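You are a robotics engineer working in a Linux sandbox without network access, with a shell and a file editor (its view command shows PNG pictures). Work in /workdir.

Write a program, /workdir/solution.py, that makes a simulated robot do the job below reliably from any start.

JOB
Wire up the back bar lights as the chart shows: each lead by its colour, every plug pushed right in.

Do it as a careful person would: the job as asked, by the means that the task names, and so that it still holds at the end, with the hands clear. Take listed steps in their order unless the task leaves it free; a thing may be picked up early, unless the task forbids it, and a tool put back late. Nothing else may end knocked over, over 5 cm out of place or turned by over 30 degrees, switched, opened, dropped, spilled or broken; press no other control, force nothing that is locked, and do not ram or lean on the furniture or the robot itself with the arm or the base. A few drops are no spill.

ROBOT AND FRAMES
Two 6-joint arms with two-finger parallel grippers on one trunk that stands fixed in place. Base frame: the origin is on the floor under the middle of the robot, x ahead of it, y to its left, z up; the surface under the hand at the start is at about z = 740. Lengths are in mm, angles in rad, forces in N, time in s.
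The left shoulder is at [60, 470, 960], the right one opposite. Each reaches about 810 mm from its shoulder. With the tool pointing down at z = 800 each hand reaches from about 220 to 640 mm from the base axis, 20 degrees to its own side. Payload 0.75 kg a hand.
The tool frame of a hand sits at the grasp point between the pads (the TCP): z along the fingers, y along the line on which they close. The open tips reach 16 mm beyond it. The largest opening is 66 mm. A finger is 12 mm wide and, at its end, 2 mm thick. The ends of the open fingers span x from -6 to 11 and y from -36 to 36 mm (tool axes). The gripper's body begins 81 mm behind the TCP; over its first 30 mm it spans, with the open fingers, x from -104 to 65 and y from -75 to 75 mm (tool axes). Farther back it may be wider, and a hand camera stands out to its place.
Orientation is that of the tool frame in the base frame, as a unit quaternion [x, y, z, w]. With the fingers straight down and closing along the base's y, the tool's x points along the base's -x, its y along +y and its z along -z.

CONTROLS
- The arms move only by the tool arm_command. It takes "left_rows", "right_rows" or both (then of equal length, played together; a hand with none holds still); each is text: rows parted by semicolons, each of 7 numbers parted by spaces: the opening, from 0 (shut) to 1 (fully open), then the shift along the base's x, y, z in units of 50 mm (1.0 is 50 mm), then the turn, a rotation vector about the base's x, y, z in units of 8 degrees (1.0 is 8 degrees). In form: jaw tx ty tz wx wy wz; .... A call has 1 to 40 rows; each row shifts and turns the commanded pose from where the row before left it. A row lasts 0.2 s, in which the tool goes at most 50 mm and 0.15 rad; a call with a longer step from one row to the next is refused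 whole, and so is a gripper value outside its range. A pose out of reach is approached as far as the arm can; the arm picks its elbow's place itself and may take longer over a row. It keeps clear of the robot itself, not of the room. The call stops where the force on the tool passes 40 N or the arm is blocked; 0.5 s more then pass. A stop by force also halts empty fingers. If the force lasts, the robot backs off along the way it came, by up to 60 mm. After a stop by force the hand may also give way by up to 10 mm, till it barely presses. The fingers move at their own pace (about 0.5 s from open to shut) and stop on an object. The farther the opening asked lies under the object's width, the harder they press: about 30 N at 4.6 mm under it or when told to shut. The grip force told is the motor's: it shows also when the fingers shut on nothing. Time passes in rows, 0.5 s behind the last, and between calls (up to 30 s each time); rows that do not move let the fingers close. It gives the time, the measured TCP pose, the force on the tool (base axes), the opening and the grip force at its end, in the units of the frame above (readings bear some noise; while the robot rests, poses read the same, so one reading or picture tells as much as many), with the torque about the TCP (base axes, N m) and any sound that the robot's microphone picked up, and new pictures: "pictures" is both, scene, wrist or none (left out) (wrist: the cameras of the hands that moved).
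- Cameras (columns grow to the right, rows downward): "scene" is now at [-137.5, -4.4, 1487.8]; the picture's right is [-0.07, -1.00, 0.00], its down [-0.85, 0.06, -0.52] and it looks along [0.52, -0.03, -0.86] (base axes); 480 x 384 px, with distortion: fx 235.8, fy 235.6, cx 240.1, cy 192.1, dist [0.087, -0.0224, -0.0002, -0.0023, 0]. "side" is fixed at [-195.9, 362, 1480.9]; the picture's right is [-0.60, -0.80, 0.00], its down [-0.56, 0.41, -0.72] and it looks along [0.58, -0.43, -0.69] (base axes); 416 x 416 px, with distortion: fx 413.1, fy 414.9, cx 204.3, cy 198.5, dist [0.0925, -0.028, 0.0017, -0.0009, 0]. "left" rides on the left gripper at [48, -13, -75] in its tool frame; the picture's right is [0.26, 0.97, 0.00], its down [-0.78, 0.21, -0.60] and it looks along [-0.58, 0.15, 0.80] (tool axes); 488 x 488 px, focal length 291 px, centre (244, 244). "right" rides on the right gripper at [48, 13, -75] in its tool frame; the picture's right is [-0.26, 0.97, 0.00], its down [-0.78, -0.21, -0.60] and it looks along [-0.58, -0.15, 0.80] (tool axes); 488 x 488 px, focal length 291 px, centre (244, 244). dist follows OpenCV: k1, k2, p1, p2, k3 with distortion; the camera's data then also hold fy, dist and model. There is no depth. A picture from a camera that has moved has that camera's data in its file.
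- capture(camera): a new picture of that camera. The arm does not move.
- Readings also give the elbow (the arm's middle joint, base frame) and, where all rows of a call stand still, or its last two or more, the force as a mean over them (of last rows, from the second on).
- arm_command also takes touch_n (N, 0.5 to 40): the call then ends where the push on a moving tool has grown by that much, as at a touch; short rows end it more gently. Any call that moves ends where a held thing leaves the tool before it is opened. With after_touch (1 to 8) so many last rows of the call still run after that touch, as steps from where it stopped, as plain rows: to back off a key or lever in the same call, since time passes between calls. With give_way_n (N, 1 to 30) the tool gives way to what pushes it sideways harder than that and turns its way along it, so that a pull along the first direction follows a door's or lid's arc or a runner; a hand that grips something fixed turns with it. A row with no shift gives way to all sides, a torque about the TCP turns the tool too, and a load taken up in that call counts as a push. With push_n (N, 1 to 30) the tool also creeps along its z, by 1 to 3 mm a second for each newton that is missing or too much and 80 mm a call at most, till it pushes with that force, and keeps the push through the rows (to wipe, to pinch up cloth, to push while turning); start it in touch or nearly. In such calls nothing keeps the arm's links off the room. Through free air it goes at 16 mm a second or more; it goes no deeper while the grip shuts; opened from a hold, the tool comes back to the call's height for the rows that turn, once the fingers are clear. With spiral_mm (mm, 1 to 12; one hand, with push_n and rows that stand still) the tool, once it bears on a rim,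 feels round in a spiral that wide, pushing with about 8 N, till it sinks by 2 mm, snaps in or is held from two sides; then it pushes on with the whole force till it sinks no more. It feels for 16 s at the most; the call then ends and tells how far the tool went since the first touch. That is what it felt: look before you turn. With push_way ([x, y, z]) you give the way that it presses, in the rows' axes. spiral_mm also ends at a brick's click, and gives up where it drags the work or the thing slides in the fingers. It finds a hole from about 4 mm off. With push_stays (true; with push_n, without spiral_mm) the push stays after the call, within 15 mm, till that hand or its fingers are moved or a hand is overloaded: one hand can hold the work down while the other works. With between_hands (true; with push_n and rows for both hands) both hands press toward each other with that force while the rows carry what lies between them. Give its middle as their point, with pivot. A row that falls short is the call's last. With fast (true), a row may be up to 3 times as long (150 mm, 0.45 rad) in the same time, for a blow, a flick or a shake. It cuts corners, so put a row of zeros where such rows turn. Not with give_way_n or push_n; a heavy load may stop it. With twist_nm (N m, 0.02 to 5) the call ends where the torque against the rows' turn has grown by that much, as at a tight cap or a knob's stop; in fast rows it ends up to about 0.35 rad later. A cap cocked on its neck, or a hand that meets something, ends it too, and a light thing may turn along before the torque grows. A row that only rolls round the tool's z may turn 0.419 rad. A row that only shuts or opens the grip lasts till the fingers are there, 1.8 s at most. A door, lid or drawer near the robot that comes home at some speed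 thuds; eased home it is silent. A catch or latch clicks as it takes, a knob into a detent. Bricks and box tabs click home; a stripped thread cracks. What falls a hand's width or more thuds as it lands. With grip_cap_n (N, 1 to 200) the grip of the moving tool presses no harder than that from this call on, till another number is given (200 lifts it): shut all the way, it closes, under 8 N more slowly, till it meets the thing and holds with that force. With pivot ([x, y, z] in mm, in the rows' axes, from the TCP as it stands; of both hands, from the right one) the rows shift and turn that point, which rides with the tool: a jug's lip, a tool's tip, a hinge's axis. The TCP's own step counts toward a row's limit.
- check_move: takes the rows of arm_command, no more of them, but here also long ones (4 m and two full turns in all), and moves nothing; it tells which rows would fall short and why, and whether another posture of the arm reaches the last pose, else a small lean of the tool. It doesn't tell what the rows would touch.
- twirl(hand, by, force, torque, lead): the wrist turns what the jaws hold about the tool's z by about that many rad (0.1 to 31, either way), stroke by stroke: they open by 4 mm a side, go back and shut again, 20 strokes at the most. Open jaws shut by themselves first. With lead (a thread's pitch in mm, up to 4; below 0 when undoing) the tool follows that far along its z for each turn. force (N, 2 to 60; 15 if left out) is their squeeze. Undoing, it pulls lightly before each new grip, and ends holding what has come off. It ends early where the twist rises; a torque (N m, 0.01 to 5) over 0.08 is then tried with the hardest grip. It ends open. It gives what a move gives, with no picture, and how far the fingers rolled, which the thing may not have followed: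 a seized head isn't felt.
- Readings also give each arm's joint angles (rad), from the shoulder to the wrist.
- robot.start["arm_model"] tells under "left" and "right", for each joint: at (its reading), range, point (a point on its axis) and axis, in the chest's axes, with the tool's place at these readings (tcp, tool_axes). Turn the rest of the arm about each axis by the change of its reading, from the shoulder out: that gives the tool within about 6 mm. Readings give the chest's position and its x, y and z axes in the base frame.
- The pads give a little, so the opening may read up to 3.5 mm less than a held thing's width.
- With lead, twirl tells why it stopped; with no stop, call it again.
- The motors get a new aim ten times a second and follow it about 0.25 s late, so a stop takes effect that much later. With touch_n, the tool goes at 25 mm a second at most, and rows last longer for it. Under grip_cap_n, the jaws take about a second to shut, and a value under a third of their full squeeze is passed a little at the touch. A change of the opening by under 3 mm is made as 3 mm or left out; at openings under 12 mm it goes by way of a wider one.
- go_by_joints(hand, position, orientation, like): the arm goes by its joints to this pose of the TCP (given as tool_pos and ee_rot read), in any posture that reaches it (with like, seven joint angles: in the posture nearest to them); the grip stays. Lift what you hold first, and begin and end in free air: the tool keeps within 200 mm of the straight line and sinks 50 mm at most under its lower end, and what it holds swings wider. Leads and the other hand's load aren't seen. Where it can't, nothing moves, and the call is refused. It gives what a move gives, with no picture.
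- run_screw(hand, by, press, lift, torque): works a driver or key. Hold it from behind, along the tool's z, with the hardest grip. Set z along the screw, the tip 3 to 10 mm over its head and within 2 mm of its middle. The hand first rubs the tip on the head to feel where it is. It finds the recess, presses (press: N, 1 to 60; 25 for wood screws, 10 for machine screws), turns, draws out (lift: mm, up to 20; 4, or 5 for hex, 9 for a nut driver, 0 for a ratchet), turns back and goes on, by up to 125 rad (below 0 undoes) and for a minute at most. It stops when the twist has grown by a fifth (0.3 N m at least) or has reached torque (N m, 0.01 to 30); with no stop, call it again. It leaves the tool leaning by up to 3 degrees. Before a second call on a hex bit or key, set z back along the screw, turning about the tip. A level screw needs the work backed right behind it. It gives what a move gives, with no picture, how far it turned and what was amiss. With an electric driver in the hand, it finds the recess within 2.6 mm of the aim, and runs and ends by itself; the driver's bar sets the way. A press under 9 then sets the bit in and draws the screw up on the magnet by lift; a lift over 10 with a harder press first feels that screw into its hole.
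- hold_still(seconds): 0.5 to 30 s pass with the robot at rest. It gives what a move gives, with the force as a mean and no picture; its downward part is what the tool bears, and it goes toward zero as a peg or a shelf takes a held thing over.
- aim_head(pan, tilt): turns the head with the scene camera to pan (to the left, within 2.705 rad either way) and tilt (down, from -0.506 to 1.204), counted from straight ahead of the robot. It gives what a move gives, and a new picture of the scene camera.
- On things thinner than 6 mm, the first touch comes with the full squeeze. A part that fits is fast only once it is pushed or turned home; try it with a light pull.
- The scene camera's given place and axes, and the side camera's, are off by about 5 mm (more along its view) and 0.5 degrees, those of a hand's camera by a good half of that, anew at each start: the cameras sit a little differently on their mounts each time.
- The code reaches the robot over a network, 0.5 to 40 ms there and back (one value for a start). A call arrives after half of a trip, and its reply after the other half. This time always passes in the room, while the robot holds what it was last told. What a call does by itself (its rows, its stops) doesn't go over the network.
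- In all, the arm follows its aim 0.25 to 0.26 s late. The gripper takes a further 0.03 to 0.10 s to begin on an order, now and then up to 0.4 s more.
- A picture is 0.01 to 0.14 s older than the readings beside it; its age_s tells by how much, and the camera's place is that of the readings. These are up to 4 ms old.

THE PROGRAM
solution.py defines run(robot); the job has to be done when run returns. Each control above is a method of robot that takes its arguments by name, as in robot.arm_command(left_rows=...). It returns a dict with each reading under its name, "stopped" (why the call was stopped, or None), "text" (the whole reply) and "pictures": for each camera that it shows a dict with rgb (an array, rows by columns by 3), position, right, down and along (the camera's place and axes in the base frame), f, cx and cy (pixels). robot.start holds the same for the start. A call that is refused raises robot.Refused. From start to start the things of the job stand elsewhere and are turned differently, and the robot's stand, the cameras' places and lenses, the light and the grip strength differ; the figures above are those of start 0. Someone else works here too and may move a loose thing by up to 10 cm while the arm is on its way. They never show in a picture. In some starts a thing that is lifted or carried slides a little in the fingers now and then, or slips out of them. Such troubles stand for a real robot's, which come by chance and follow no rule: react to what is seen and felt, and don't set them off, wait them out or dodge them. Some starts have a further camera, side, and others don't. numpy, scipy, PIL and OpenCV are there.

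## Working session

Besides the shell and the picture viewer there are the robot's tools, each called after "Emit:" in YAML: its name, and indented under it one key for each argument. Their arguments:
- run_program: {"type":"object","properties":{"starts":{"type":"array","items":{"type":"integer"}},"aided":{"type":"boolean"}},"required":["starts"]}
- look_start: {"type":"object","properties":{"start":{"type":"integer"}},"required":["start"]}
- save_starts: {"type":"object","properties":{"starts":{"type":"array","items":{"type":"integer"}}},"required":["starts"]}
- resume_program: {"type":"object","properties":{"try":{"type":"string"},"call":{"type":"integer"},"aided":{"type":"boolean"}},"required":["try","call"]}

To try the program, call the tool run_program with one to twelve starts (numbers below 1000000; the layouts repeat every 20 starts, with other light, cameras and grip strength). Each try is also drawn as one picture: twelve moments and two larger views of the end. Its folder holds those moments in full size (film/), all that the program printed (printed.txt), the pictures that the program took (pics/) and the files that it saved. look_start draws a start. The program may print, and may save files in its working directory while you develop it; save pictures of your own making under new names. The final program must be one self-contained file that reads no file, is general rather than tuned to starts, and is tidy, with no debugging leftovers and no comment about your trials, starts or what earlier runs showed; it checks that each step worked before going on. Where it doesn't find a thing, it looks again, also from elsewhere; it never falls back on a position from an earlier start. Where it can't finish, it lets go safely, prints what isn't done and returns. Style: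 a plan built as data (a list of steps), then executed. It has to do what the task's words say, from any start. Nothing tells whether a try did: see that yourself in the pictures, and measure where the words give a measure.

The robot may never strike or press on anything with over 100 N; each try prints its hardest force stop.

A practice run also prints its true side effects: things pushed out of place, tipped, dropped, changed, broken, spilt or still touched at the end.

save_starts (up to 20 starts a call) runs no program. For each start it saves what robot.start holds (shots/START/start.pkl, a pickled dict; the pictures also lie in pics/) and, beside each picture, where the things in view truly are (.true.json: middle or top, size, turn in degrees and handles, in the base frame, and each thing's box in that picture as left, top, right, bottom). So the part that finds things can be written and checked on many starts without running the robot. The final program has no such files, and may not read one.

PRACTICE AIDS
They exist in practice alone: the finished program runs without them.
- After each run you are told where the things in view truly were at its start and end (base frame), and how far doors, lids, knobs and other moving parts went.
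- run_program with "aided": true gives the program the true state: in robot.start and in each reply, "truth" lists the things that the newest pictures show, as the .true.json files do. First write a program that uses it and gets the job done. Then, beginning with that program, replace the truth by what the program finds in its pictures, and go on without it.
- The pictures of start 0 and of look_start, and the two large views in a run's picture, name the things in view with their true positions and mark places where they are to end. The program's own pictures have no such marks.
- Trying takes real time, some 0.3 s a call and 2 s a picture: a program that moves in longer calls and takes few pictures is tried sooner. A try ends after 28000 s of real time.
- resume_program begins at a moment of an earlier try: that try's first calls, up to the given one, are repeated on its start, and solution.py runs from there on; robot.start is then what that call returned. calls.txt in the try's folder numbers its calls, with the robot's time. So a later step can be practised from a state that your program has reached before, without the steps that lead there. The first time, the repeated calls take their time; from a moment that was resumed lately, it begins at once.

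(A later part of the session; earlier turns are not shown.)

```bash
cd /workdir && cat src/p8_job.py src/p9_plan.py
```

```text
# ---------------------------------------------------------------- handling a lead

class Handling:
    """Finding, taking and laying down one end of a lead: the one toward side (1: the left).
    A step's own work is its attempt(), which tells whether the step is done."""

    ATTEMPTS = 10
    OFFSETS = (0, 60, -60, 30, -30)  # each search of the whole table looks from other places

    def __init__(self, rig, colour, side, near_y, ways):
        self.rig, self.colour, self.side, self.near_y, self.ways = rig, colour, side, near_y, ways
        self.plugged = rig.surroundings.plugged
        self.anchor = next((socket for socket, plug in self.plugged.items() if plug == colour), None)
        self.scene = self.start = self.stand_in = None
        self.tried, self.missed, self.searches, self.laid = [], [], 0, 0

    def carry_out(self):
        trouble = Trouble(f"the {self.colour} lead won't come to lie well")
        for _ in range(self.ATTEMPTS):
            try:
                if self.attempt():
                    return
            except Trouble as newest:
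                trouble = newest
                self.let_go()
            if self.searches == len(self.OFFSETS):
                break
        raise trouble

    def candidates(self):
        """The likeliest loose plugs as (rank, plug, score), best first. The other end of the
        lead ranks low, since wiring the ends crosswise would coil the cord."""
        ranked = []
        for plug, score in self.scene.plugs:
            if self.anchor:
                far = distance(plug.p, seat(self.rig.board, self.anchor).p) > CORDS[self.colour] + 45
                doubt = 1.0 if far else 0.0
            else:
                others = [other for other, match in self.scene.plugs if other is not plug and match > 0.7]
                outward = (plug.p - others[0].p if others else plug.R[:, 0])[1] * self.side
                doubt = 0.0 if outward > 0 else 0.45
            ranked.append((score - doubt, plug, score))
        if self.stand_in:
            ranked.append((0.55, self.stand_in, 0.0))
        ranked = [(rank - sum(0.2 for place in self.missed if distance(place, plug.p) < 15), plug, score)
                  for rank, plug, score in ranked]
        return sorted((entry for entry in ranked if entry[0] > 0), key=lambda entry: -entry[0])[:3]

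    def find(self):
        """Looks over the table till the plug is plain to see. One that is hidden or hangs over
        the edge has to be drawn out by its cord."""
        board, self.stand_in = self.rig.board, None
        for self.scene in self.rig.survey(self.colour, self.near_y, self.OFFSETS[self.searches]):
            ranked = self.candidates()
            if ranked and ranked[0][0] > np.interp(len(self.scene.looks), [3, 4, 10], [0.78, 0.64, 0.56]):
                break
        else:
            self.searches += 1
            if self.scene is None:
                raise Trouble("the hands can't get a view of the table")
            self.stand_in = self.scene.last_seen(seat(board, self.anchor).p if self.anchor
                                                 else board.outer([0, -2000 * self.side, 0]))
            ranked = self.candidates()
        if not ranked:
            raise Trouble(f"no {self.colour} plug is in sight")
        self.near_y = board.inner(ranked[0][1].p)[1]
        return ranked

    def bias(self, grip):
        return sum(1.5 for tool in self.tried if tool.is_near(grip.tool, 8, 0.25))

    def spots(self, plug, score):
        return spots_of(self.scene, plug, score, max(self.laid - 1, 0))

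    def choose(self, ranked):
        for _, plug, score in ranked:
            grip = best_grip(self.rig.arms.values(), self.spots(plug, score), self.ways, self.bias)
            if grip is not None:
                return grip
            self.missed.append(plug.p)
        raise Trouble(f"the {self.colour} lead can't be gripped")

    def close_in(self, grip):
        """Brings the hand over the grip, looking and choosing afresh until it is lined up."""
        rig, arm = self.rig, grip.arm
        rig.park(*rig.others(arm))
        for height in (55, 28, 28, 28, 28):
            arm.opening = grip.spot.opening
            hover = grip.tool.shifted(-grip.down * height)
            lined_up = arm.tool.is_near(hover, 45, 0.15)
            travel = [] if lined_up else arm.route(hover.shifted(-grip.down * 25), TRAVEL_Z)
            rig.move({arm: travel + stroke(hover, grip.down, 25)}, look=True)
            last, plug = grip, grip.spot.plug
            found = [match for match in self.scene.add(*rig.table_view(arm), plug.p, (30, 30))
                     if match[1] > 0.4 and distance(match[0].p, plug.p) < 25][:1]
            if found:
                self.scene.forget(plug)
                self.scene.note(found)
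            grip = best_grip([arm], self.spots(*(found[0] if found else (plug, 0))), self.ways,
                             lambda new: self.bias(new) + 0.7 * (not new.tool.is_near(last.tool, 5, 0.12)))
            if grip is None or (last.spot.on_plug and not found):
                self.tried.append(last.tool)
                self.missed.append(plug.p)
                raise Trouble(f"the {self.colour} plug isn't to be had where it was seen")
            if height < 30 and arm.tool.is_near(grip.tool.shifted(-grip.down * height), 4, 0.07):
                break
        return grip

    def take(self, grip):
        """Shuts the fingers on the lead and lifts it."""
        rig, arm = self.rig, grip.arm
        self.tried.append(grip.tool)
        self.start, arm.opening = grip.spot.plug, grip.spot.opening
        rig.move({arm: stroke(grip.tool.shifted(grip.down * 1.5), grip.down, 45)})
        rig.set_fingers(arm, 0)
        if grip.spot.on_plug and arm.width < PLUG_RADIUS:
            self.release(arm, -grip.down)
            raise Trouble(f"the fingers missed the {self.colour} plug")
        arm.held = grip.held(arm.tool)
        rig.move({arm: [arm.tool.shifted(-grip.down * height) for height in (4, 12, 25, 40)]})
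        if not arm.holds_something:
            raise Trouble(f"the fingers missed the {self.colour} lead")

    def lay_down(self, arm, place):
        tool = place * arm.held.inverse()
        tool.p[2] += max(TABLE_Z + 1 - tool.outer(finger_skins(arm.width))[:, 2].min(), 0)
        self.rig.move({arm: arm.route(tool.shifted(EZ * 40), TRAVEL_Z) + stroke(tool.shifted(EZ * 14), -EZ, 26)})
        self.rig.move({arm: stroke(tool, -EZ, 30)})
        self.release(arm, EZ)
        self.near_y = self.rig.board.inner(place.p)[1]
        self.laid += 1

    def release(self, arm, way, look=False):
        self.rig.set_fingers(arm, min(arm.width + 12, FULL_WIDTH))
        arm.held = None
        self.rig.move({arm: [arm.tool.shifted(way * height) for height in (6, 18, 40, 65)]}, look)

    def let_go(self):
        """After something went wrong: puts back what is held, or else lets go of it where it is."""
        for arm in self.rig.arms.values():
            if arm.held is not None and arm.holds_something:
                with suppress(Trouble):
                    self.lay_down(arm, self.start)
            if arm.held is not None:
                with suppress(Trouble):
                    self.release(arm, EZ)


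class SetAside(Handling):
    """Draws a loose lead out to the far left, into a lane at this x of the board."""

    def __init__(self, rig, colour, lane):
        super().__init__(rig, colour, 1, ASIDE_Y if colour in rig.aside else 200, {})
        self.goal = rig.board.outer([lane, ASIDE_Y, PLUG_RADIUS])

    def bias(self, grip):
        return super().bias(grip) + 3 * (grip.arm.side < 0)

    def attempt(self):
        if self.anchor:
            return True
        ranked = self.find()
        if self.near_y > ASIDE_Y - 60:
            self.rig.aside.add(self.colour)
            return True
        grip = self.close_in(self.choose(ranked))
        self.take(grip)
        place = resting_place(grip.arm, self.scene, [(self.rig.arms["left"], 0)],
                              lambda places, yaw: distance(places, self.goal) / 15 + 3 * abs(wrap(yaw - np.pi / 2)))
        self.lay_down(grip.arm, place or self.start)
        return False


class PlugIn(Handling):
    """Gets one plug of a lead right into a socket."""

    def __init__(self, rig, colour, socket):
        other, = set(CHART[colour]) - {socket}
        y, other_y = SOCKETS[socket][1], SOCKETS[other][1]
        side = np.sign(y - other_y)
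        if other in rig.surroundings.plugged:
            y = other_y + side * (CORDS[colour] - 30)
        elif colour in rig.aside:
            y = ASIDE_Y - CORDS[colour]
        super().__init__(rig, colour, side, y, ways_in(rig, socket))
        self.socket, self.roll = socket, 0

    def attempt(self):
        rig = self.rig
        if self.socket in rig.doubtful:
            gap = rig.inspect(self.socket, self.colour)
            if gap is not None:
                return self.settle(gap if rig.is_home(self.socket, gap) else self.press_home(gap))
            rig.doubtful.remove(self.socket)
        if self.socket in self.plugged:
            return True
        if not self.ways:
            raise Trouble(f"the {self.socket} socket is out of reach")
        grip = self.close_in(self.choose(self.find()))
        arm = grip.arm
        self.take(grip)
        for _ in range(2):
            if not (grip.fit and self.line_up(arm)):
                break
            rig.doubtful.add(self.socket)
            rig.snapped.discard(self.socket)
            if self.push(arm):
                return self.settle(self.leave(arm))
            rig.move({arm: between(arm.tool, self.at(arm, 35), 6)})
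            rig.doubtful.remove(self.socket)
            self.distrust(arm)
        self.lay_down(arm, resting_place(arm, self.scene, self.ways, self.dislike) or self.start)
        return False

    def distrust(self, arm):
        self.ways = {way: cost + 0.7 * (way[0] is arm) for way, cost in self.ways.items()}

    def dislike(self, places, yaw):
        """What speaks against laying the plug at these places for a better grip. It should move
        a little way, with its cord drawn out behind it, and stay out of the loops of wired leads."""
        board, start = self.rig.board, self.start
        far_end = seat(board, self.anchor).outer([-80, 0, 0]) if self.anchor else start.outer([-250, 0, 0])
        moved, span = distance(places, start.p), distance(places, far_end)
        cost = (np.abs(wrap(yaw - np.arctan2(*(places - far_end).T[1::-1]))) + 0.5 * abs(wrap(yaw - yaw_of(start)))
                + moved / 150 + np.maximum(60 - moved, 0) / 10
                + np.maximum(distance(start.p, far_end) - span, 0) / 150)
        x, y, _ = board.inner(places).T
        if start is self.stand_in:
            cost += np.maximum(230 - moved, 0) / 15 + np.maximum(-110 - x, 0) / 10
            return np.where(span > distance(start.p, far_end), np.inf, cost)
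        for colour, ends in CHART.items():
            if all(socket in self.plugged for socket in ends):
                low, high = sorted(SOCKETS[socket][1] for socket in ends)
                depth = 50 + np.sqrt(CORDS[colour] ** 2 - (high - low) ** 2) / 2
                cost += 8 * ((x > -depth) & (y > low - 30) & (y < high + 30))
        if self.anchor:
            return np.where(span > CORDS[self.colour] - 30, np.inf, cost)
        return cost + np.maximum(self.side * (y - SOCKETS[self.socket][1]), 0) / 60

    def posed(self, gap):
        return rolled(seat(self.rig.board, self.socket, gap), self.roll)

    def at(self, arm, gap):
        """The tool's pose that puts the pin's tip gap mm before the socket."""
        return self.posed(gap + PLUG_TIP - PLUG_FRONT) * arm.held.inverse()

    def has_way_in(self, arm):
        way = way_in(arm, self.rig.board, self.socket, arm.held) if 10.4 < arm.width < 13 else None
        if way:
            self.roll = way[1]
        return bool(way)

    def check_hold(self, arm):
        """Measures how the plug sits in the fingers. Tells whether it can be pushed in so."""
        view = self.rig.view(arm)
        guess = arm.tool * arm.held
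        plug, score = Outline(view).in_hand(guess)
        _, tail, _ = Silhouette(view, self.rig.evidence(arm, view)[self.colour], plug, 4).shares(plug)
        if score < 0.1 or tail < 0.15 or not guess.is_near(plug, 12, 0.55):
            return False
        arm.held = arm.tool.inverse() * plug
        along, _, under = arm.held.inner([PAD_X, 0, FINGER[0, 2]])
        return abs(along) < 11 and under < -1.0 and self.has_way_in(arm)

    def line_up(self, arm):
        """Carries the plug to just before its socket. Tells whether it is fit to go in."""
        rig, way = self.rig, self.rig.board.R[:, 0]
        if not self.has_way_in(arm):
            return False
        travel = [] if arm.tool.is_near(self.at(arm, 55), 40, 0.3) else arm.route(self.at(arm, 75), TRAVEL_Z - 10)
        rig.move({arm: travel + stroke(self.at(arm, 55), way, 20)}, look=True)
        if not self.check_hold(arm):
            return False
        for shift in ([0, 0, 0], [0, 0, 8], [-5, 6, 14], [-5, -6, 14], [-15, 0, 30]):
            rig.move({arm: stroke(self.at(arm, 14).shifted(shift), way, 35)}, look=True)
            if rig.view(arm).marks:
                break
        else:
            raise Trouble(f"the {self.socket} socket isn't in sight")
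        for _ in range(4):
            rig.move({arm: stroke(self.at(arm, 4), way, 22)}, look=True)
            rig.view(arm)
            if arm.tool.is_near(self.at(arm, 4), 1.2, 0.015):
                break
        return True

    def press(self, arm, rows):
        """Plays rows and listens for the plug's snap. Tells why they were cut short, if so."""
        stopped = self.rig.send({arm: rows})
        if "snap" in str(self.rig.reply.get("heard")):
            self.rig.snapped.add(self.socket)
        return stopped

    def push(self, arm):
        """Pushes the plug straight in, harder step by step, till it snaps home or gets no
        farther. Tells whether its pin got into the socket."""
        rig, way = self.rig, self.rig.board.R[:, 0]
        first, idle, sent, depths = arm.tool, arm.force, np.zeros(6), []
        for _ in range(30):
            tool, target, load = arm.tool, self.at(arm, 0), arm.force - idle
            miss = (target * arm.held).p - (tool * arm.held).p
            depth, thrust, snapped = -miss @ way, -load @ way, self.socket in rig.snapped
            depths.append(depth)
            at_rim = len(depths) > 3 and depth < min(5, depths[-4] + 0.6) and thrust > 10
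            if at_rim or thrust > 32 or depth > 15:
                break
            aside, force = miss + depth * way, 2.0 * way * (depth > 0)
            if depth > 3:  # the socket guides the pin now, so the hand yields to it
                aside *= 1 - 1 / max(np.linalg.norm(aside), 1)
                force += 0.35 * (load + thrust * way)
            step = np.r_[1.2 * way + np.clip(0.7 * aside, -1.5, 1.5), 0.6 * tool.twist_to(target)]
            step += arm.chain.give(arm.q, force)
            sent += step
            if self.press(arm, [arm.row(step[:3], step[3:])]):
                return self.socket in rig.snapped or depth > 4
            if snapped:
                break
        lead = sent - np.r_[arm.tool.p - first.p - 3 * way, first.twist_to(arm.tool)]
        self.press(arm, [arm.row(-lead[:3] / 3, -lead[3:] / 3)] * 3)
        return self.socket in rig.snapped or depth > 5

    def waggle_in(self, arm):
        """Presses ever harder on a plug, and waggles it so that it can't jam, till it snaps home."""
        way, command = self.rig.board.R[:, 0], arm.reading
        circle = [6 * np.array([0, np.cos(angle), np.sin(angle)]) for angle in np.linspace(0, 2 * np.pi, 7)]
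        for thrust in (12, 18, 24, 36):
            pressing = arm.chain.pressing(arm.q, thrust * way)
            stopped = self.press(arm, arm.steps(command, [pressing, *map(pressing.shifted, circle), pressing]))
            command = arm.reading if stopped else pressing
            if "snap" in str(self.rig.reply.get("heard")):
                break
        self.press(arm, arm.steps(command, [arm.reading] * 2))

    def leave(self, arm):
        """Lets go of the plug in the socket and measures what it lacks of being right in."""
        self.release(arm, -arm.tool.R[:, 2], look=True)
        return self.rig.gap_in(arm, self.rig.view(arm), self.socket, self.colour)

    def settle(self, gap):
        if not self.rig.is_home(self.socket, gap):
            raise Trouble(f"the {self.colour} plug isn't right in")
        self.rig.doubtful.discard(self.socket)
        self.plugged[self.socket] = self.colour
        return True

    def press_home(self, gap):
        """Pushes a plug that hangs in the socket right in. The fingers shut behind its body,
        so it can't slide in them."""
        rig = self.rig
        arm, pitch = min(self.ways, key=lambda way: self.ways[way] + abs(way[1] - 20) / 5)
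        self.distrust(arm)
        _, self.roll = way_in(arm, rig.board, self.socket, plain_hold(pitch)) or (None, 0)
        rig.park(*rig.others(arm))
        arm.opening = 2 * PLUG_RADIUS + 9
        for height in (30, 18, 0):
            tool = self.posed(gap) * tail_hold(pitch).inverse()
            down = tool.R[:, 2]
            travel = arm.route(tool.shifted(-down * 55), TRAVEL_Z) if height == 30 else []
            rig.move({arm: travel + stroke(tool.shifted(-down * height), down, 25)}, look=True)
            rig.view(arm)
        rig.set_fingers(arm, 0)
        arm.held = arm.tool.inverse() * self.posed(gap)
        if arm.holds_something:
            self.waggle_in(arm)
        return self.leave(arm)


# ---------------------------------------------------------------- the job

# What the wiring chart shows: each lead's colour and the sockets that it joins, left one first.
CHART = {
    "black": ("power pack OUT", "dimmer IN"),
    "white": ("dimmer OUT", "splitter IN"),
    "red": ("splitter A", "menu light"),
    "blue": ("splitter B", "till light"),
    "yellow": ("splitter C", "shelf light"),
}
ASIDE_Y = 590.0
LANES = {"black": -75.0, "white": -170.0}


def make_plan():
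    """The steps as (action, colour, place). A wired lead forms a loop that would trap any plug
    lying in it. So the short leads wait at the far left while the long ones are drawn over to
    the lights, and then each plug goes in on the free side of those before it."""
    plan = [(SetAside, colour, lane) for colour, lane in LANES.items()]
    plan += [(PlugIn, colour, CHART[colour][1]) for colour in ("yellow", "red", "blue")]
    plan += [(PlugIn, colour, CHART[colour][0]) for colour in ("yellow", "blue", "red")]
    plan += [(SetAside, "black", LANES["black"])]
    plan += [(PlugIn, colour, socket) for colour in ("white", "black") for socket in CHART[colour][::-1]]
    return plan


def check_all(rig):
    """Looks at every plug once more, and takes those that have worked loose off the list."""
    for socket, colour in sorted(rig.surroundings.plugged.items(), key=lambda item: SOCKETS[item[0]][1]):
        if not rig.is_home(socket, rig.inspect(socket, colour)):
            del rig.surroundings.plugged[socket]
            rig.doubtful.add(socket)


def wire_up(rig):
    rig.calibrate()
    for _ in range(3):
        for action, colour, place in make_plan():
            try:
                action(rig, colour, place).carry_out()
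            except Trouble as trouble:
                print(f"Left for later: {trouble}.")
        with suppress(Trouble):
            check_all(rig)
        if len(rig.surroundings.plugged) == len(SOCKETS):
            return


def run(robot):
    rig = None
    try:
        rig = Rig(robot)
        wire_up(rig)
    except Trouble as trouble:
        print(f"Stopped: {trouble}.")
    plugged = rig.surroundings.plugged if rig else {}
    if rig:
        with suppress(Trouble):
            rig.park(*rig.arms.values())
    undone = [f"{colour} lead into {socket}" for colour, ends in CHART.items() for socket in ends
              if socket not in plugged]
    print("Not done: " + "; ".join(undone) if undone else "Every plug is right in.")
```

```bash
cd /workdir && cat src/p5_arm.py src/p6_rig.py src/p7_grips.py
```

```text
# ---------------------------------------------------------------- moving an arm

FULL_WIDTH = 66.0
PLINTH_X, PLINTH_Z = 165.0, 835.0
HAND_BODY = np.vstack([box((-22, 22), np.linspace(-75, 75, 7), (-81, -111)),
                       box((45, 65), (-25, 0, 25), (-66, -92)),
                       box((-104, -80, -55), (-24, 0, 24), (-88, -135)),
                       box((-35, 35), (-35, 35), (-160, -230))])
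FINGER_SKIN = np.vstack([FINGER, *[np.linspace(FINGER[a], FINGER[b], 7)
                                   for a, b in ((1, 4), (2, 5), (3, 11), (5, 7))]])


class Trouble(Exception):
    """A step didn't work out as meant."""


def finger_skins(width):
    return np.vstack([finger_points(FINGER_SKIN, side, width) for side in (1, -1)])


def obstacles():
    """Boxes around the things of the board, in its frame."""
    blocks = [((-5, -415, -50), (75, 415, DECK_Z))]
    for name, (y, width, depth, _, _) in DEVICES.items():
        blocks.append(((0, y - width / 2, 0), (depth, y + width / 2, LID_Z)))
        if name.endswith("light"):
            blocks.append(((LAMP_X - LAMP_RADIUS, y - LAMP_RADIUS, 0),
                           (LAMP_X + LAMP_RADIUS, y + LAMP_RADIUS, LAMP_Z)))
        if name == "dimmer":
            blocks.append(((10, y - 20, 0), (55, y + 20, LID_Z + 24)))
    return blocks


class Surroundings:
    """What the hands keep clear of: the board, the plugs in it and the robot's plinth."""

    def __init__(self, calibration):
        self.calibration, self.blocks, self.plugged = calibration, obstacles(), {}

    def clearance(self, points):
        local = self.calibration.board.inner(points)
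        plugs = [((-42, SOCKETS[name][1] - 7, SOCKET_Z - 7), (0, SOCKETS[name][1] + 7, SOCKET_Z + 7))
                 for name in self.plugged]
        low, high = np.array(self.blocks + plugs).transpose(1, 0, 2)[:, :, None]
        outside = np.maximum(np.maximum(low - local, local - high), 0)
        plinth = np.hypot(np.maximum(points[:, 0] - PLINTH_X, 0), np.maximum(points[:, 2] - PLINTH_Z, 0))
        return min(np.linalg.norm(outside, axis=-1).min(), plinth.min() - 10)


def between(first, last, shift=40.0, angle=0.12):
    """Poses in even steps from first (left out) to last, the shortest way."""
    twist = first.twist_to(last)
    count = int(max(np.linalg.norm(last.p - first.p) / shift, np.linalg.norm(twist) / angle)) + 1
    return [Pose(first.p + (last.p - first.p) * k / count, turn(twist * k / count) @ first.R)
            for k in range(1, count + 1)]


def stroke(target, way, length):
    """Poses that run up to the target along a way and slow down. The joints' friction then
    leaves the same error each time, so that a second stroke cancels it."""
    return [target.shifted(-way * length * share) for share in (1, 1, 0.67, 0.4, 0.23, 0.1, 0.03, 0)]


def row_text(rows):
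    return ";".join(" ".join(f"{number:.5f}" for number in row) for row in rows)


class Arm:
    """One arm. Its tool is where the hand truly is, its reading where the motors put it."""

    def __init__(self, hand, surroundings, start):
        self.hand, self.side, self.surroundings = hand, SIDE[hand], surroundings
        self.calibration = surroundings.calibration
        self.chain = self.calibration.chains[hand]
        self.opening = FULL_WIDTH
        self.held = None  # the pose in the tool frame of the plug that it carries
        self.read(start)

    def read(self, reply):
        self.q = self.chain.reading(reply, self.hand)
        self.width = reply[f"{self.hand}_width"]
        self.force = np.array(reply.get(f"{self.hand}_mean force", reply[f"{self.hand}_ft_force"]))

    @property
    def tool(self):
        return self.calibration.tool(self.hand, self.q)

    @property
    def reading(self):
        return self.chain.forward(self.q)[0]

    @property
    def holds_something(self):
        return self.width > 1.0

    def reading_for(self, pose):
        """What the motors read when the tool is truly at a pose."""
        q = self.chain.solve(pose)[0]
        read = self.chain.forward(q - self.calibration.joint_errors(self.hand, q))[0]
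        return read * self.chain.forward(q)[0].inverse() * pose

    def slack(self, pose):
        """How many mm a pose could move before the arm is stretched or its wrist at a limit."""
        q, spare = self.chain.solve(pose)
        inside = np.minimum(q - self.chain.range[:, 0], self.chain.range[:, 1] - q).min()
        return min(spare, 150 * inside, 150 * (q[4] - 0.2))

    def may_reach(self, points):
        """A quick test of places on the table."""
        return distance(points + EZ * self.chain.hand, self.chain.shoulder) < self.chain.upper + self.chain.fore

    def room(self, pose, width=None):
        """How far the hand stays from everything but the table and the loose leads."""
        parts = [HAND_BODY, finger_skins(width or self.width)]
        if self.held is not None and width is None:
            parts.append(self.held.outer([[PLUG_TIP, 0, 0]]))
        return self.surroundings.clearance(pose.outer(np.vstack(parts)))

    def stance(self, pose):
        """A pose as the wrist's x and y, the tool's z, and a yaw that the wrist gets to, pitch, roll."""
        yaw, roll, tip = Rotation.from_matrix(pose.R).as_euler("ZXY")
        wrist = pose.outer([0, 0, -self.chain.hand])
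        dx, dy, _ = wrist - self.chain.shoulder
        outward = np.arctan2(dy, dx)
        return np.array([*wrist[:2], pose.p[2], outward + wrap(yaw - outward), wrap(np.pi - tip), roll])

    def sweep(self, stances):
        """Poses in small steps through a row of stances."""
        poses = []
        for a, b in zip(stances, stances[1:]):
            count = int(np.ceil(max(np.linalg.norm((b - a)[:3]) / 35, np.linalg.norm((b - a)[3:]) / 0.11) - 0.05))
            for stance in np.linspace(a, b, count + 1)[1:]:
                axes = tool_axes(*stance[3:])
                poses.append(Pose(stance[:3] + self.chain.hand * axes[:, 2] * [1, 1, 0], axes))
        return poses

    def route(self, target, height):
        """Poses that lead to the target, travelling no lower than a height."""
        ends = [self.tool, target]
        first, last = map(self.stance, ends)
        room, slack = min(12, *(self.room(pose) - 1 for pose in ends)), min(2, self.slack(ends[0]) - 3)
        for lift, inward, upright in ((0, 0, 0), (0, 30, 0.5), (50, 30, 0.5), (0, 0, 1), (40, 60, 1),
                                      (100, 60, 1)):
            above = [np.r_[end[:2], max(end[2], height), end[3:]] for end in (first, last)]
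            aside = [np.r_[end[:2] + inward * unit([320, 240 * self.side] - end[:2]),
                           max(end[2], height + lift), end[3], end[4:] * (1 - upright)]
                     for end in (first, last)]
            poses = self.sweep([first, above[0], *aside, above[1], last])
            joints = [self.q] + [self.chain.solve(pose)[0] for pose in poses]
            if np.abs(np.diff(joints, axis=0)).max(initial=0) < 0.5 and all(
                    self.slack(pose) > slack and self.room(pose) > room for pose in poses):
                return poses
        raise Trouble(f"the {self.hand} hand finds no way")

    def rows(self, poses):
        """Rows that take the tool through poses, as steps from where it is now."""
        return self.steps(self.reading, map(self.reading_for, poses))

    def steps(self, last, commands):
        rows = []
        for command in commands:
            for step in between(last, command, 48, 0.145):
                rows.append(self.row(step.p - last.p, last.twist_to(step)))
                last = step
        return rows

    def row(self, shift, twist):
        return [self.opening / FULL_WIDTH, *shift / 50, *np.degrees(twist) / 8]

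    def rest(self, count):
        return [self.row(np.zeros(3), np.zeros(3))] * count


# ---------------------------------------------------------------- the robot as a whole

TRAVEL_Z = TABLE_Z + 85
HANGING_GAP = 4.5  # what a plug lacks of being right in until it snaps home


class Rig:
    """Both arms and their cameras."""

    def __init__(self, robot):
        self.robot = robot
        self.calibration = Calibration({hand: Chain(robot.start, hand) for hand in HANDS},
                                       self.board_from_afar())
        self.surroundings = Surroundings(self.calibration)
        self.arms = {hand: Arm(hand, self.surroundings, robot.start) for hand in HANDS}
        self.table = {}  # the table's colour, as each hand's camera shows it
        self.aside = set()  # the leads that wait at the far left
        self.doubtful = set()  # the sockets that may hold a plug which isn't right in
        self.snapped = set()  # the sockets in which a plug was heard to snap home
        self.reply = robot.start

    @property
    def board(self):
        return self.calibration.board

    def board_from_afar(self):
        reply = self.robot.start
        for pan, tilt in ((0, 0.85), (0.3, 0.85), (-0.3, 0.85), (None, None)):
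            board, match = find_board(View(reply["pictures"]["scene"]))
            if match > 0.5:
                return board
            if pan is not None:
                reply = self.robot.aim_head(pan=pan, tilt=tilt)
        raise Trouble("the board isn't in sight")

    def send(self, rows, look=False, **options):
        """Plays rows for one or both arms, then rests. Tells why they were cut short, if so."""
        count = max(map(len, rows.values())) + 1
        rows = {arm: own + arm.rest(count - len(own)) for arm, own in rows.items()}
        for first in range(0, count, 40):
            texts = {f"{arm.hand}_rows": row_text(own[first:first + 40]) for arm, own in rows.items()}
            pictures = "wrist" if look and first + 40 >= count else "none"
            try:
                self.reply = self.robot.arm_command(**texts, pictures=pictures, **options)
            except self.robot.Refused as refusal:
                return str(refusal)
            for arm in self.arms.values():
                arm.read(self.reply)
            if self.reply["stopped"]:
                return self.reply["stopped"]
        return None

    def move(self, paths, look=False):
        """Takes arms along their poses and checks that they got there."""
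        stopped = self.send({arm: arm.rows(poses) for arm, poses in paths.items()}, look)
        if stopped:
            raise Trouble(f"a move was cut short: {stopped}")
        for arm, poses in paths.items():
            if poses and np.linalg.norm(arm.tool.p - poses[-1].p) > 35:
                raise Trouble(f"the {arm.hand} hand didn't get where it was sent")

    def set_fingers(self, arm, opening):
        """Eases the fingertips off what they press on, and opens or shuts them."""
        ease = arm.chain.give(arm.q, EZ * max(arm.force[2] - 8, 0))
        rows = [arm.row(ease[:3], ease[3:])]
        arm.opening = opening
        if self.send({arm: rows + arm.rest(4)}):
            self.send({arm: arm.rest(4)})

    def view(self, arm):
        """The arm's newest picture, placed by the board's marks in it."""
        pictures = self.reply.get("pictures") or {}
        if arm.hand not in pictures:
            pictures = self.robot.capture(camera=arm.hand)["pictures"]
        view = View(pictures[arm.hand])
        self.calibration.hide_fingers(view, arm.hand, arm.width)
        unhidden = view.clear.copy()
        if arm.held is not None:
            for part in (BODY, PIN):
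                view.hide(arm.held.outer(part), self.calibration.mount(arm.hand))
        view.marks = self.calibration.see_board(view, arm.hand, arm.q)
        view.clear = unhidden
        for other in self.others(arm):
            view.hide(other.tool.outer(np.vstack([HAND_BODY, finger_skins(other.width)])))
        return view

    def evidence(self, arm, view):
        """The maps of the leads' colours in a picture."""
        colour = table_colour(view, self.board)
        if colour is not None:
            self.table[arm.hand] = colour
        return lead_evidence(view, self.table[arm.hand])

    def table_view(self, arm):
        """The arm's newest picture without the board and the plugs in it, and its evidence."""
        view = self.view(arm)
        hide_board(view, self.board)
        for socket in self.surroundings.plugged:
            view.hide(seat(self.board, socket).outer(SURROUND))
        return view, self.evidence(arm, view)

    def others(self, arm):
        return [other for other in self.arms.values() if other is not arm]

    def parking(self, arm):
        return Pose([290, 380 * arm.side, TABLE_Z + 200], tool_axes(0))

    def park(self, *arms):
        away = [arm for arm in arms if np.linalg.norm(arm.tool.p - self.parking(arm).p) > 70]
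        if away:
            self.move({arm: arm.route(self.parking(arm), TRAVEL_Z) for arm in away})

    def look_from(self, arm, pose, height=TRAVEL_Z):
        """Takes one hand to a pose, or as near as it reaches, for a picture."""
        while arm.slack(pose) < 15 and distance(pose.p, self.parking(arm).p) > 20:
            pose = pose.shifted(20 * unit(self.parking(arm).p - pose.p))
        self.park(*self.others(arm))
        arm.opening = FULL_WIDTH
        self.move({arm: arm.route(pose, height)}, look=True)

    def calibrate(self):
        """Each hand looks at its own fingers and at the board from several sides."""
        tour = [(-130, 250, 170, 0, 10, 0), (-120, 190, 150, 0, 15, 0), (-90, 320, 90, 0, 15, 0),
                (-110, 330, 90, -70, 15, 0), (-140, 270, 100, -40, 20, 0), (-110, 220, 85, 0, 25, 18),
                (-110, 220, 85, 0, 20, -18), (-130, 180, 100, 40, 15, 0), (-100, 170, 90, 0, 25, 0)]
        unseen = list(self.arms.values())
        for height, yaw in ((130, -1.2), (100, 1.2), (90, 0.0)):
            if unseen:
                self.move({arm: arm.route(Pose([270, 260 * arm.side, TABLE_Z + height], tool_axes(yaw * arm.side)),
                                          TRAVEL_Z) for arm in unseen}, look=True)
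                unseen = [arm for arm in unseen if not self.calibration.see_fingers(
                    View(self.reply["pictures"][arm.hand]), arm.hand, arm.width)]
        for back in (0, 30, -15):
            for x, y, z, *angles in tour:
                poses = {arm: Pose([self.board.p[0] + x - back, (y + back) * arm.side, TABLE_Z + z],
                                   tool_axes(*np.radians(angles) * [arm.side, 1, arm.side]))
                         for arm in self.arms.values()}
                paths = {arm: arm.route(pose, TRAVEL_Z) for arm, pose in poses.items() if arm.slack(pose) > 15}
                if paths:
                    self.move(paths, look=True)
                for arm in paths:
                    self.table_view(arm)
            if min(self.calibration.sightings.values()) > 3:
                return
        raise Trouble("the hand cameras don't make out the board")

    def survey(self, colour, near_y, offset):
        """Looks over the table from above, first near a y of the board, and from places that
        are shifted along it by offset. Yields the scene after each picture."""
        scene, front = Scene(colour, self.board, self.surroundings.plugged), self.board.p[0]
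        sights = ((0, 255, 0.0, -0.05), (150, front - 150, 0.0, 0.17), (300, 290, 0.7, 0.0), (450, 290, -0.7, 0.0))
        stations = [(abs(y - near_y) + delay, y, *sight)
                    for y in (-520, -330, -110, 110, 330, 520) for delay, *sight in sights]
        for _, y, x, yaw, pitch in sorted(stations):
            arm = self.arms["left" if y > 0 else "right"]
            place = [x, self.board.p[1] + y + offset, TABLE_Z + 245]
            try:
                self.look_from(arm, Pose(place, tool_axes(-yaw * arm.side, pitch)))
            except Trouble:
                continue
            view, evidence = self.table_view(arm)
            scene.note(scene.add(view, evidence, [(PLINTH_X + front + 20) / 2, view.pose.p[1]],
                                 [(front + 20 - PLINTH_X) / 2, 260]))
            yield scene

    def gap_in(self, arm, view, socket, colour):
        """How many mm a picture shows a plug to lack of being right in; None if there is none."""
        home = seat(self.board, socket)
        plug, score = Outline(view).in_socket(home)
        hide_board(view, self.board)
        body, tail, _ = Silhouette(view, self.evidence(arm, view)[colour], plug, 4).shares(plug)
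        if max(body, tail) < 0.15:
            return None
        return -home.inner(plug.p)[0] if score > 0.12 else HANGING_GAP

    def is_home(self, socket, gap):
        """A picture can be off by two mm, so it has to be clearer where no snap was heard."""
        return gap is not None and gap < (2.6 if socket in self.snapped else 1.0)

    def inspect(self, socket, colour):
        """Looks at a socket from ahead, and from aslant unless its plug is seen to be right in."""
        home, gap = seat(self.board, socket), None
        arm = self.arms["left" if home.p[1] > 0 else "right"]
        for yaw in (0.0, -0.7 * arm.side):
            pose = home.shifted(EZ * 62) * Pose(-22 * heading(yaw), tool_axes(yaw, 0.35))
            self.look_from(arm, pose)
            seen = self.gap_in(arm, self.view(arm), socket, colour)
            gap = gap if seen is None else seen
            if self.is_home(socket, gap):
                break
        return gap


# ---------------------------------------------------------------- choosing a grip

PAD_X = 3.5
PITCHES = (10, 15, 20, 25, 30, 35)


def gripping(spot, axes, opening):
    """The tool's pose with its fingertips on the table, either side of a spot of a lead,
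    and how far they reach past the lead's middle."""
    tips = np.vstack([finger_points(FINGER[:4], side, opening) for side in (1, -1)]) - [PAD_X, 0, 0]
    depth = (spot[2] - TABLE_Z + (tips @ axes[2]).min()) / axes[2, 2]
    return Pose(spot - axes @ [PAD_X, 0, depth], axes), FINGER[0, 2] - depth


def plain_grip(plug, pitch):
    return gripping(plug.outer([-3, 0, 0]), tool_axes(yaw_of(plug), np.radians(pitch)), 22)[0]


def rolled(plug, roll):
    return plug * Pose(np.zeros(3), turn(EX * np.radians(roll)))


def plain_hold(pitch):
    lying = plug_pose([0, 0, TABLE_Z + PLUG_RADIUS], 0)
    return plain_grip(lying, pitch).inverse() * lying


def tail_hold(pitch):
    """A plug's pose in fingers that shut on its tail, just behind its body."""
    held = plain_hold(pitch) * Pose([0, 0, 2.5])
    x, _, z = held.inner(np.linspace(FINGER[1], FINGER[4], 40)).T
    return held * Pose([x[z < PLUG_RADIUS].max() + PLUG_FRONT + 1.5, 0, 0])


def way_in(arm, board, socket, held):
    """The cost and the roll of the best way to plug in what an arm holds so, if there is one."""
    ways = []
    for roll in (0, 8, -8, 16, -16, 24, -24, 32, -32):
        poses = [rolled(seat(board, socket, gap), roll) * held.inverse() for gap in (-2, 30, 90)]
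        slack = min(map(arm.slack, poses))
        if slack > 10 and arm.room(poses[0], 22) > 1.5:
            ways.append((abs(roll) / 16 + max(50 - slack, 0) / 12, roll))
    return min(ways, default=None)


def ways_in(rig, socket):
    """For each arm and pitch of its fingers that can plug in here, what that costs."""
    ways = {(arm, pitch): way_in(arm, rig.board, socket, plain_hold(pitch))
            for arm, pitch in product(rig.arms.values(), PITCHES)}
    return {(arm, pitch): way[0] + abs(pitch - 20) / 20 for (arm, pitch), way in ways.items() if way}


class Spot:
    """A place by which to take a lead: on a plug, or behind it on the cord. It is tidy if
    other leads leave the plug free, or nearly so where some leniency is given."""

    def __init__(self, scene, plug, pose, behind, leniency):
        self.plug, self.pose, self.behind = plug, pose, behind
        self.on_plug = behind < PLUG_FRONT
        self.radius = PLUG_RADIUS if self.on_plug else CORD_RADIUS
        self.opening = 2 * self.radius + 9
        lanes = np.r_[-1, 1][:, None] * (self.radius + np.arange(1, 10, 2))
        footprints = np.array([box(np.arange(-8, 9, 2), lanes.ravel(), [z - self.radius]) for z in (2.5, 7, 12)])
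        self.clutter = scene.crowded(pose.outer(footprints)).any(0).mean() + scene.overhead(pose)
        beneath = box(np.arange(-22, 23, 2), (-8, 8), [-4])[None]
        self.tidy = (self.on_plug and self.clutter < 0.04 + 0.08 * leniency
                     and scene.crowded(plug.outer(beneath)).sum() < 2 + 6 * leniency)
        self.cost = 12 * np.sqrt(self.clutter) + (abs(behind - 3) / 5 if self.on_plug else 4 + behind / 40)


def spots_of(scene, plug, score, leniency):
    places = scene.follow_cord(plug, 150)[::2]
    if score > 0.4:
        places += [(plug * Pose([-behind, 0, 0]), behind) for behind in (3, 7, -1, 10, -5, -9)]
    return [Spot(scene, plug, pose, behind, leniency) for pose, behind in places]


class Grip:
    """An arm's way to take a spot. One that is fit takes the plug straight to its socket;
    any other lays it down in a better place first."""

    def __init__(self, arm, spot, pitch, roll, turned, ways):
        self.arm, self.spot, self.pitch, self.roll = arm, spot, pitch, roll
        yaw = yaw_of(spot.pose) + turned
        axes = tool_axes(yaw, np.radians(pitch), np.radians(roll))
        self.tool, first_bite = gripping(spot.pose.p, axes, spot.opening)
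        self.down = tool_axes(yaw, 0, np.radians(roll))[:, 2]
        self.axes_in_hand = tool_axes(turned, np.radians(pitch)).T
        self.fit = (spot.tidy and not turned and abs(roll) <= 10 and -2 < spot.behind < 8
                    and (arm, pitch) in ways)
        self.cost = spot.cost + (roll / 16) ** 2 + (ways[arm, pitch] if self.fit else 6 + abs(pitch) / 30)
        bite = gripping(spot.pose.p, axes, 2 * spot.radius)[1]
        self.cost += max(2.5 - bite, 0) * (1 if bite > 0.5 else 10) + 2 * self.fit * max(2.8 - first_bite, 0)

    def strain(self):
        """What it costs beyond that to be short of reach or room, or to turn the plug the long
        way round; None where it can't be done."""
        slack = min(self.arm.slack(self.tool.shifted(-self.down * height)) for height in (0, 80))
        room = self.arm.room(self.tool, self.spot.opening) if slack > 6 else 0
        if room < 2.5:
            return None
        coils = self.fit and abs(self.arm.stance(self.tool)[3]) > np.pi
        return max(25 - slack, 0) / 8 + max(10 - room, 0) / 2 + 10 * coils

    def held(self, tool):
        """Where the plug is in the hand, once it has shut with the tool at this pose."""
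        miss = tool.p - self.tool.p
        miss[2] = np.clip(miss[2], -2.0 * abs(np.sin(np.radians(self.roll))), 1.2)
        spot = Pose(self.tool.p + miss, tool.R).inner(self.spot.pose.p) * [1, 0, 1]
        tilt = turn(EY * (tool.R[:, 1] @ tool.twist_to(self.tool)))
        return Pose(spot, tilt @ self.axes_in_hand) * Pose([min(self.spot.behind, 45), 0, 0])


def best_grip(arms, spots, ways, bias):
    """The cheapest grip that can be done, if any. bias(grip) adds to a grip's cost."""
    grips = []
    for arm, spot, roll in product(arms, spots, (0, 10, -10, 20, -20, 28, -28)):
        angles = [(pitch, 0) for pitch in (-20, 0, 20)] + [(pitch, np.pi) for pitch in (0, 20)]
        if spot.tidy and abs(roll) <= 10:
            angles += [(pitch, 0) for pitch in PITCHES if pitch != 20]
        grips += [Grip(arm, spot, pitch, roll, turned, ways) for pitch, turned in angles]
    best, least = None, np.inf
    for cost, grip in sorted(((grip.cost + bias(grip), grip) for grip in grips), key=lambda pair: pair[0]):
        if cost >= least:
            break
        strain = grip.strain()
        if strain is not None and cost + strain < least:
            best, least = grip, cost + strain
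    return best


def resting_place(arm, scene, takers, dislike):
    """Where the arm can lay the plug that it holds, clear of other leads and in reach of one
    of the takers. dislike(places, yaw) adds to the cost of each place."""
    board, cell = scene.board, 3.0
    corner = np.array([board.p[0], board.p[1] + TABLE_SIDE, TABLE_Z])
    cells = grid(corner, -EY * cell, -EX * cell, int(2 * TABLE_SIDE / cell), int(-TABLE_FRONT / cell))
    crowded = np.any([scene.crowded(cells + EZ * z) for z in (2.5, 8, 16, 25)], 0)
    free = cell * cv2.distanceTransform(np.uint8(~crowded), cv2.DIST_L2, 3)
    places = cells[::4, ::4].reshape(-1, 3) + EZ * (PLUG_RADIUS + 1)
    places = places[on_table(board, places, 45) & arm.may_reach(places)
                    & np.any([taker.may_reach(places) for taker, _ in takers], 0)]
    yaws = np.radians(np.arange(-170, 180, 20))
    costs = np.array([dislike(places, yaw) for yaw in yaws])
    for (cost, yaw), along in product(zip(costs, yaws), (-np.linalg.norm(arm.held.p) - 5, -5, 15)):
        points = places + along * heading(yaw)
        row, column = np.clip(np.round((corner - points) / cell).astype(int).T[:2], 0,
                              np.array(free.shape)[:, None] - 1)
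        cost += np.maximum(28 - free[row, column], 0) / 6
        cost += np.maximum(np.maximum(board.inner(points)[:, 0] + 75, 250 - points[:, 0]), 0) / 12
    for index in np.argsort(costs, axis=None)[:6000]:
        turned, place = np.unravel_index(index, costs.shape)
        plug = plug_pose(places[place], yaws[turned])
        tool = plug * arm.held.inverse()
        if (np.isfinite(costs[turned, place]) and min(arm.slack(tool.shifted(EZ * z)) for z in (0, 80)) > 12
                and any(taker.slack(plain_grip(plug, pitch)) > 35 for taker, pitch in takers)
                and abs(arm.stance(tool)[3] - arm.stance(arm.tool)[3]) < 2.6 and arm.room(tool) > 12):
            return plug
    return None
```

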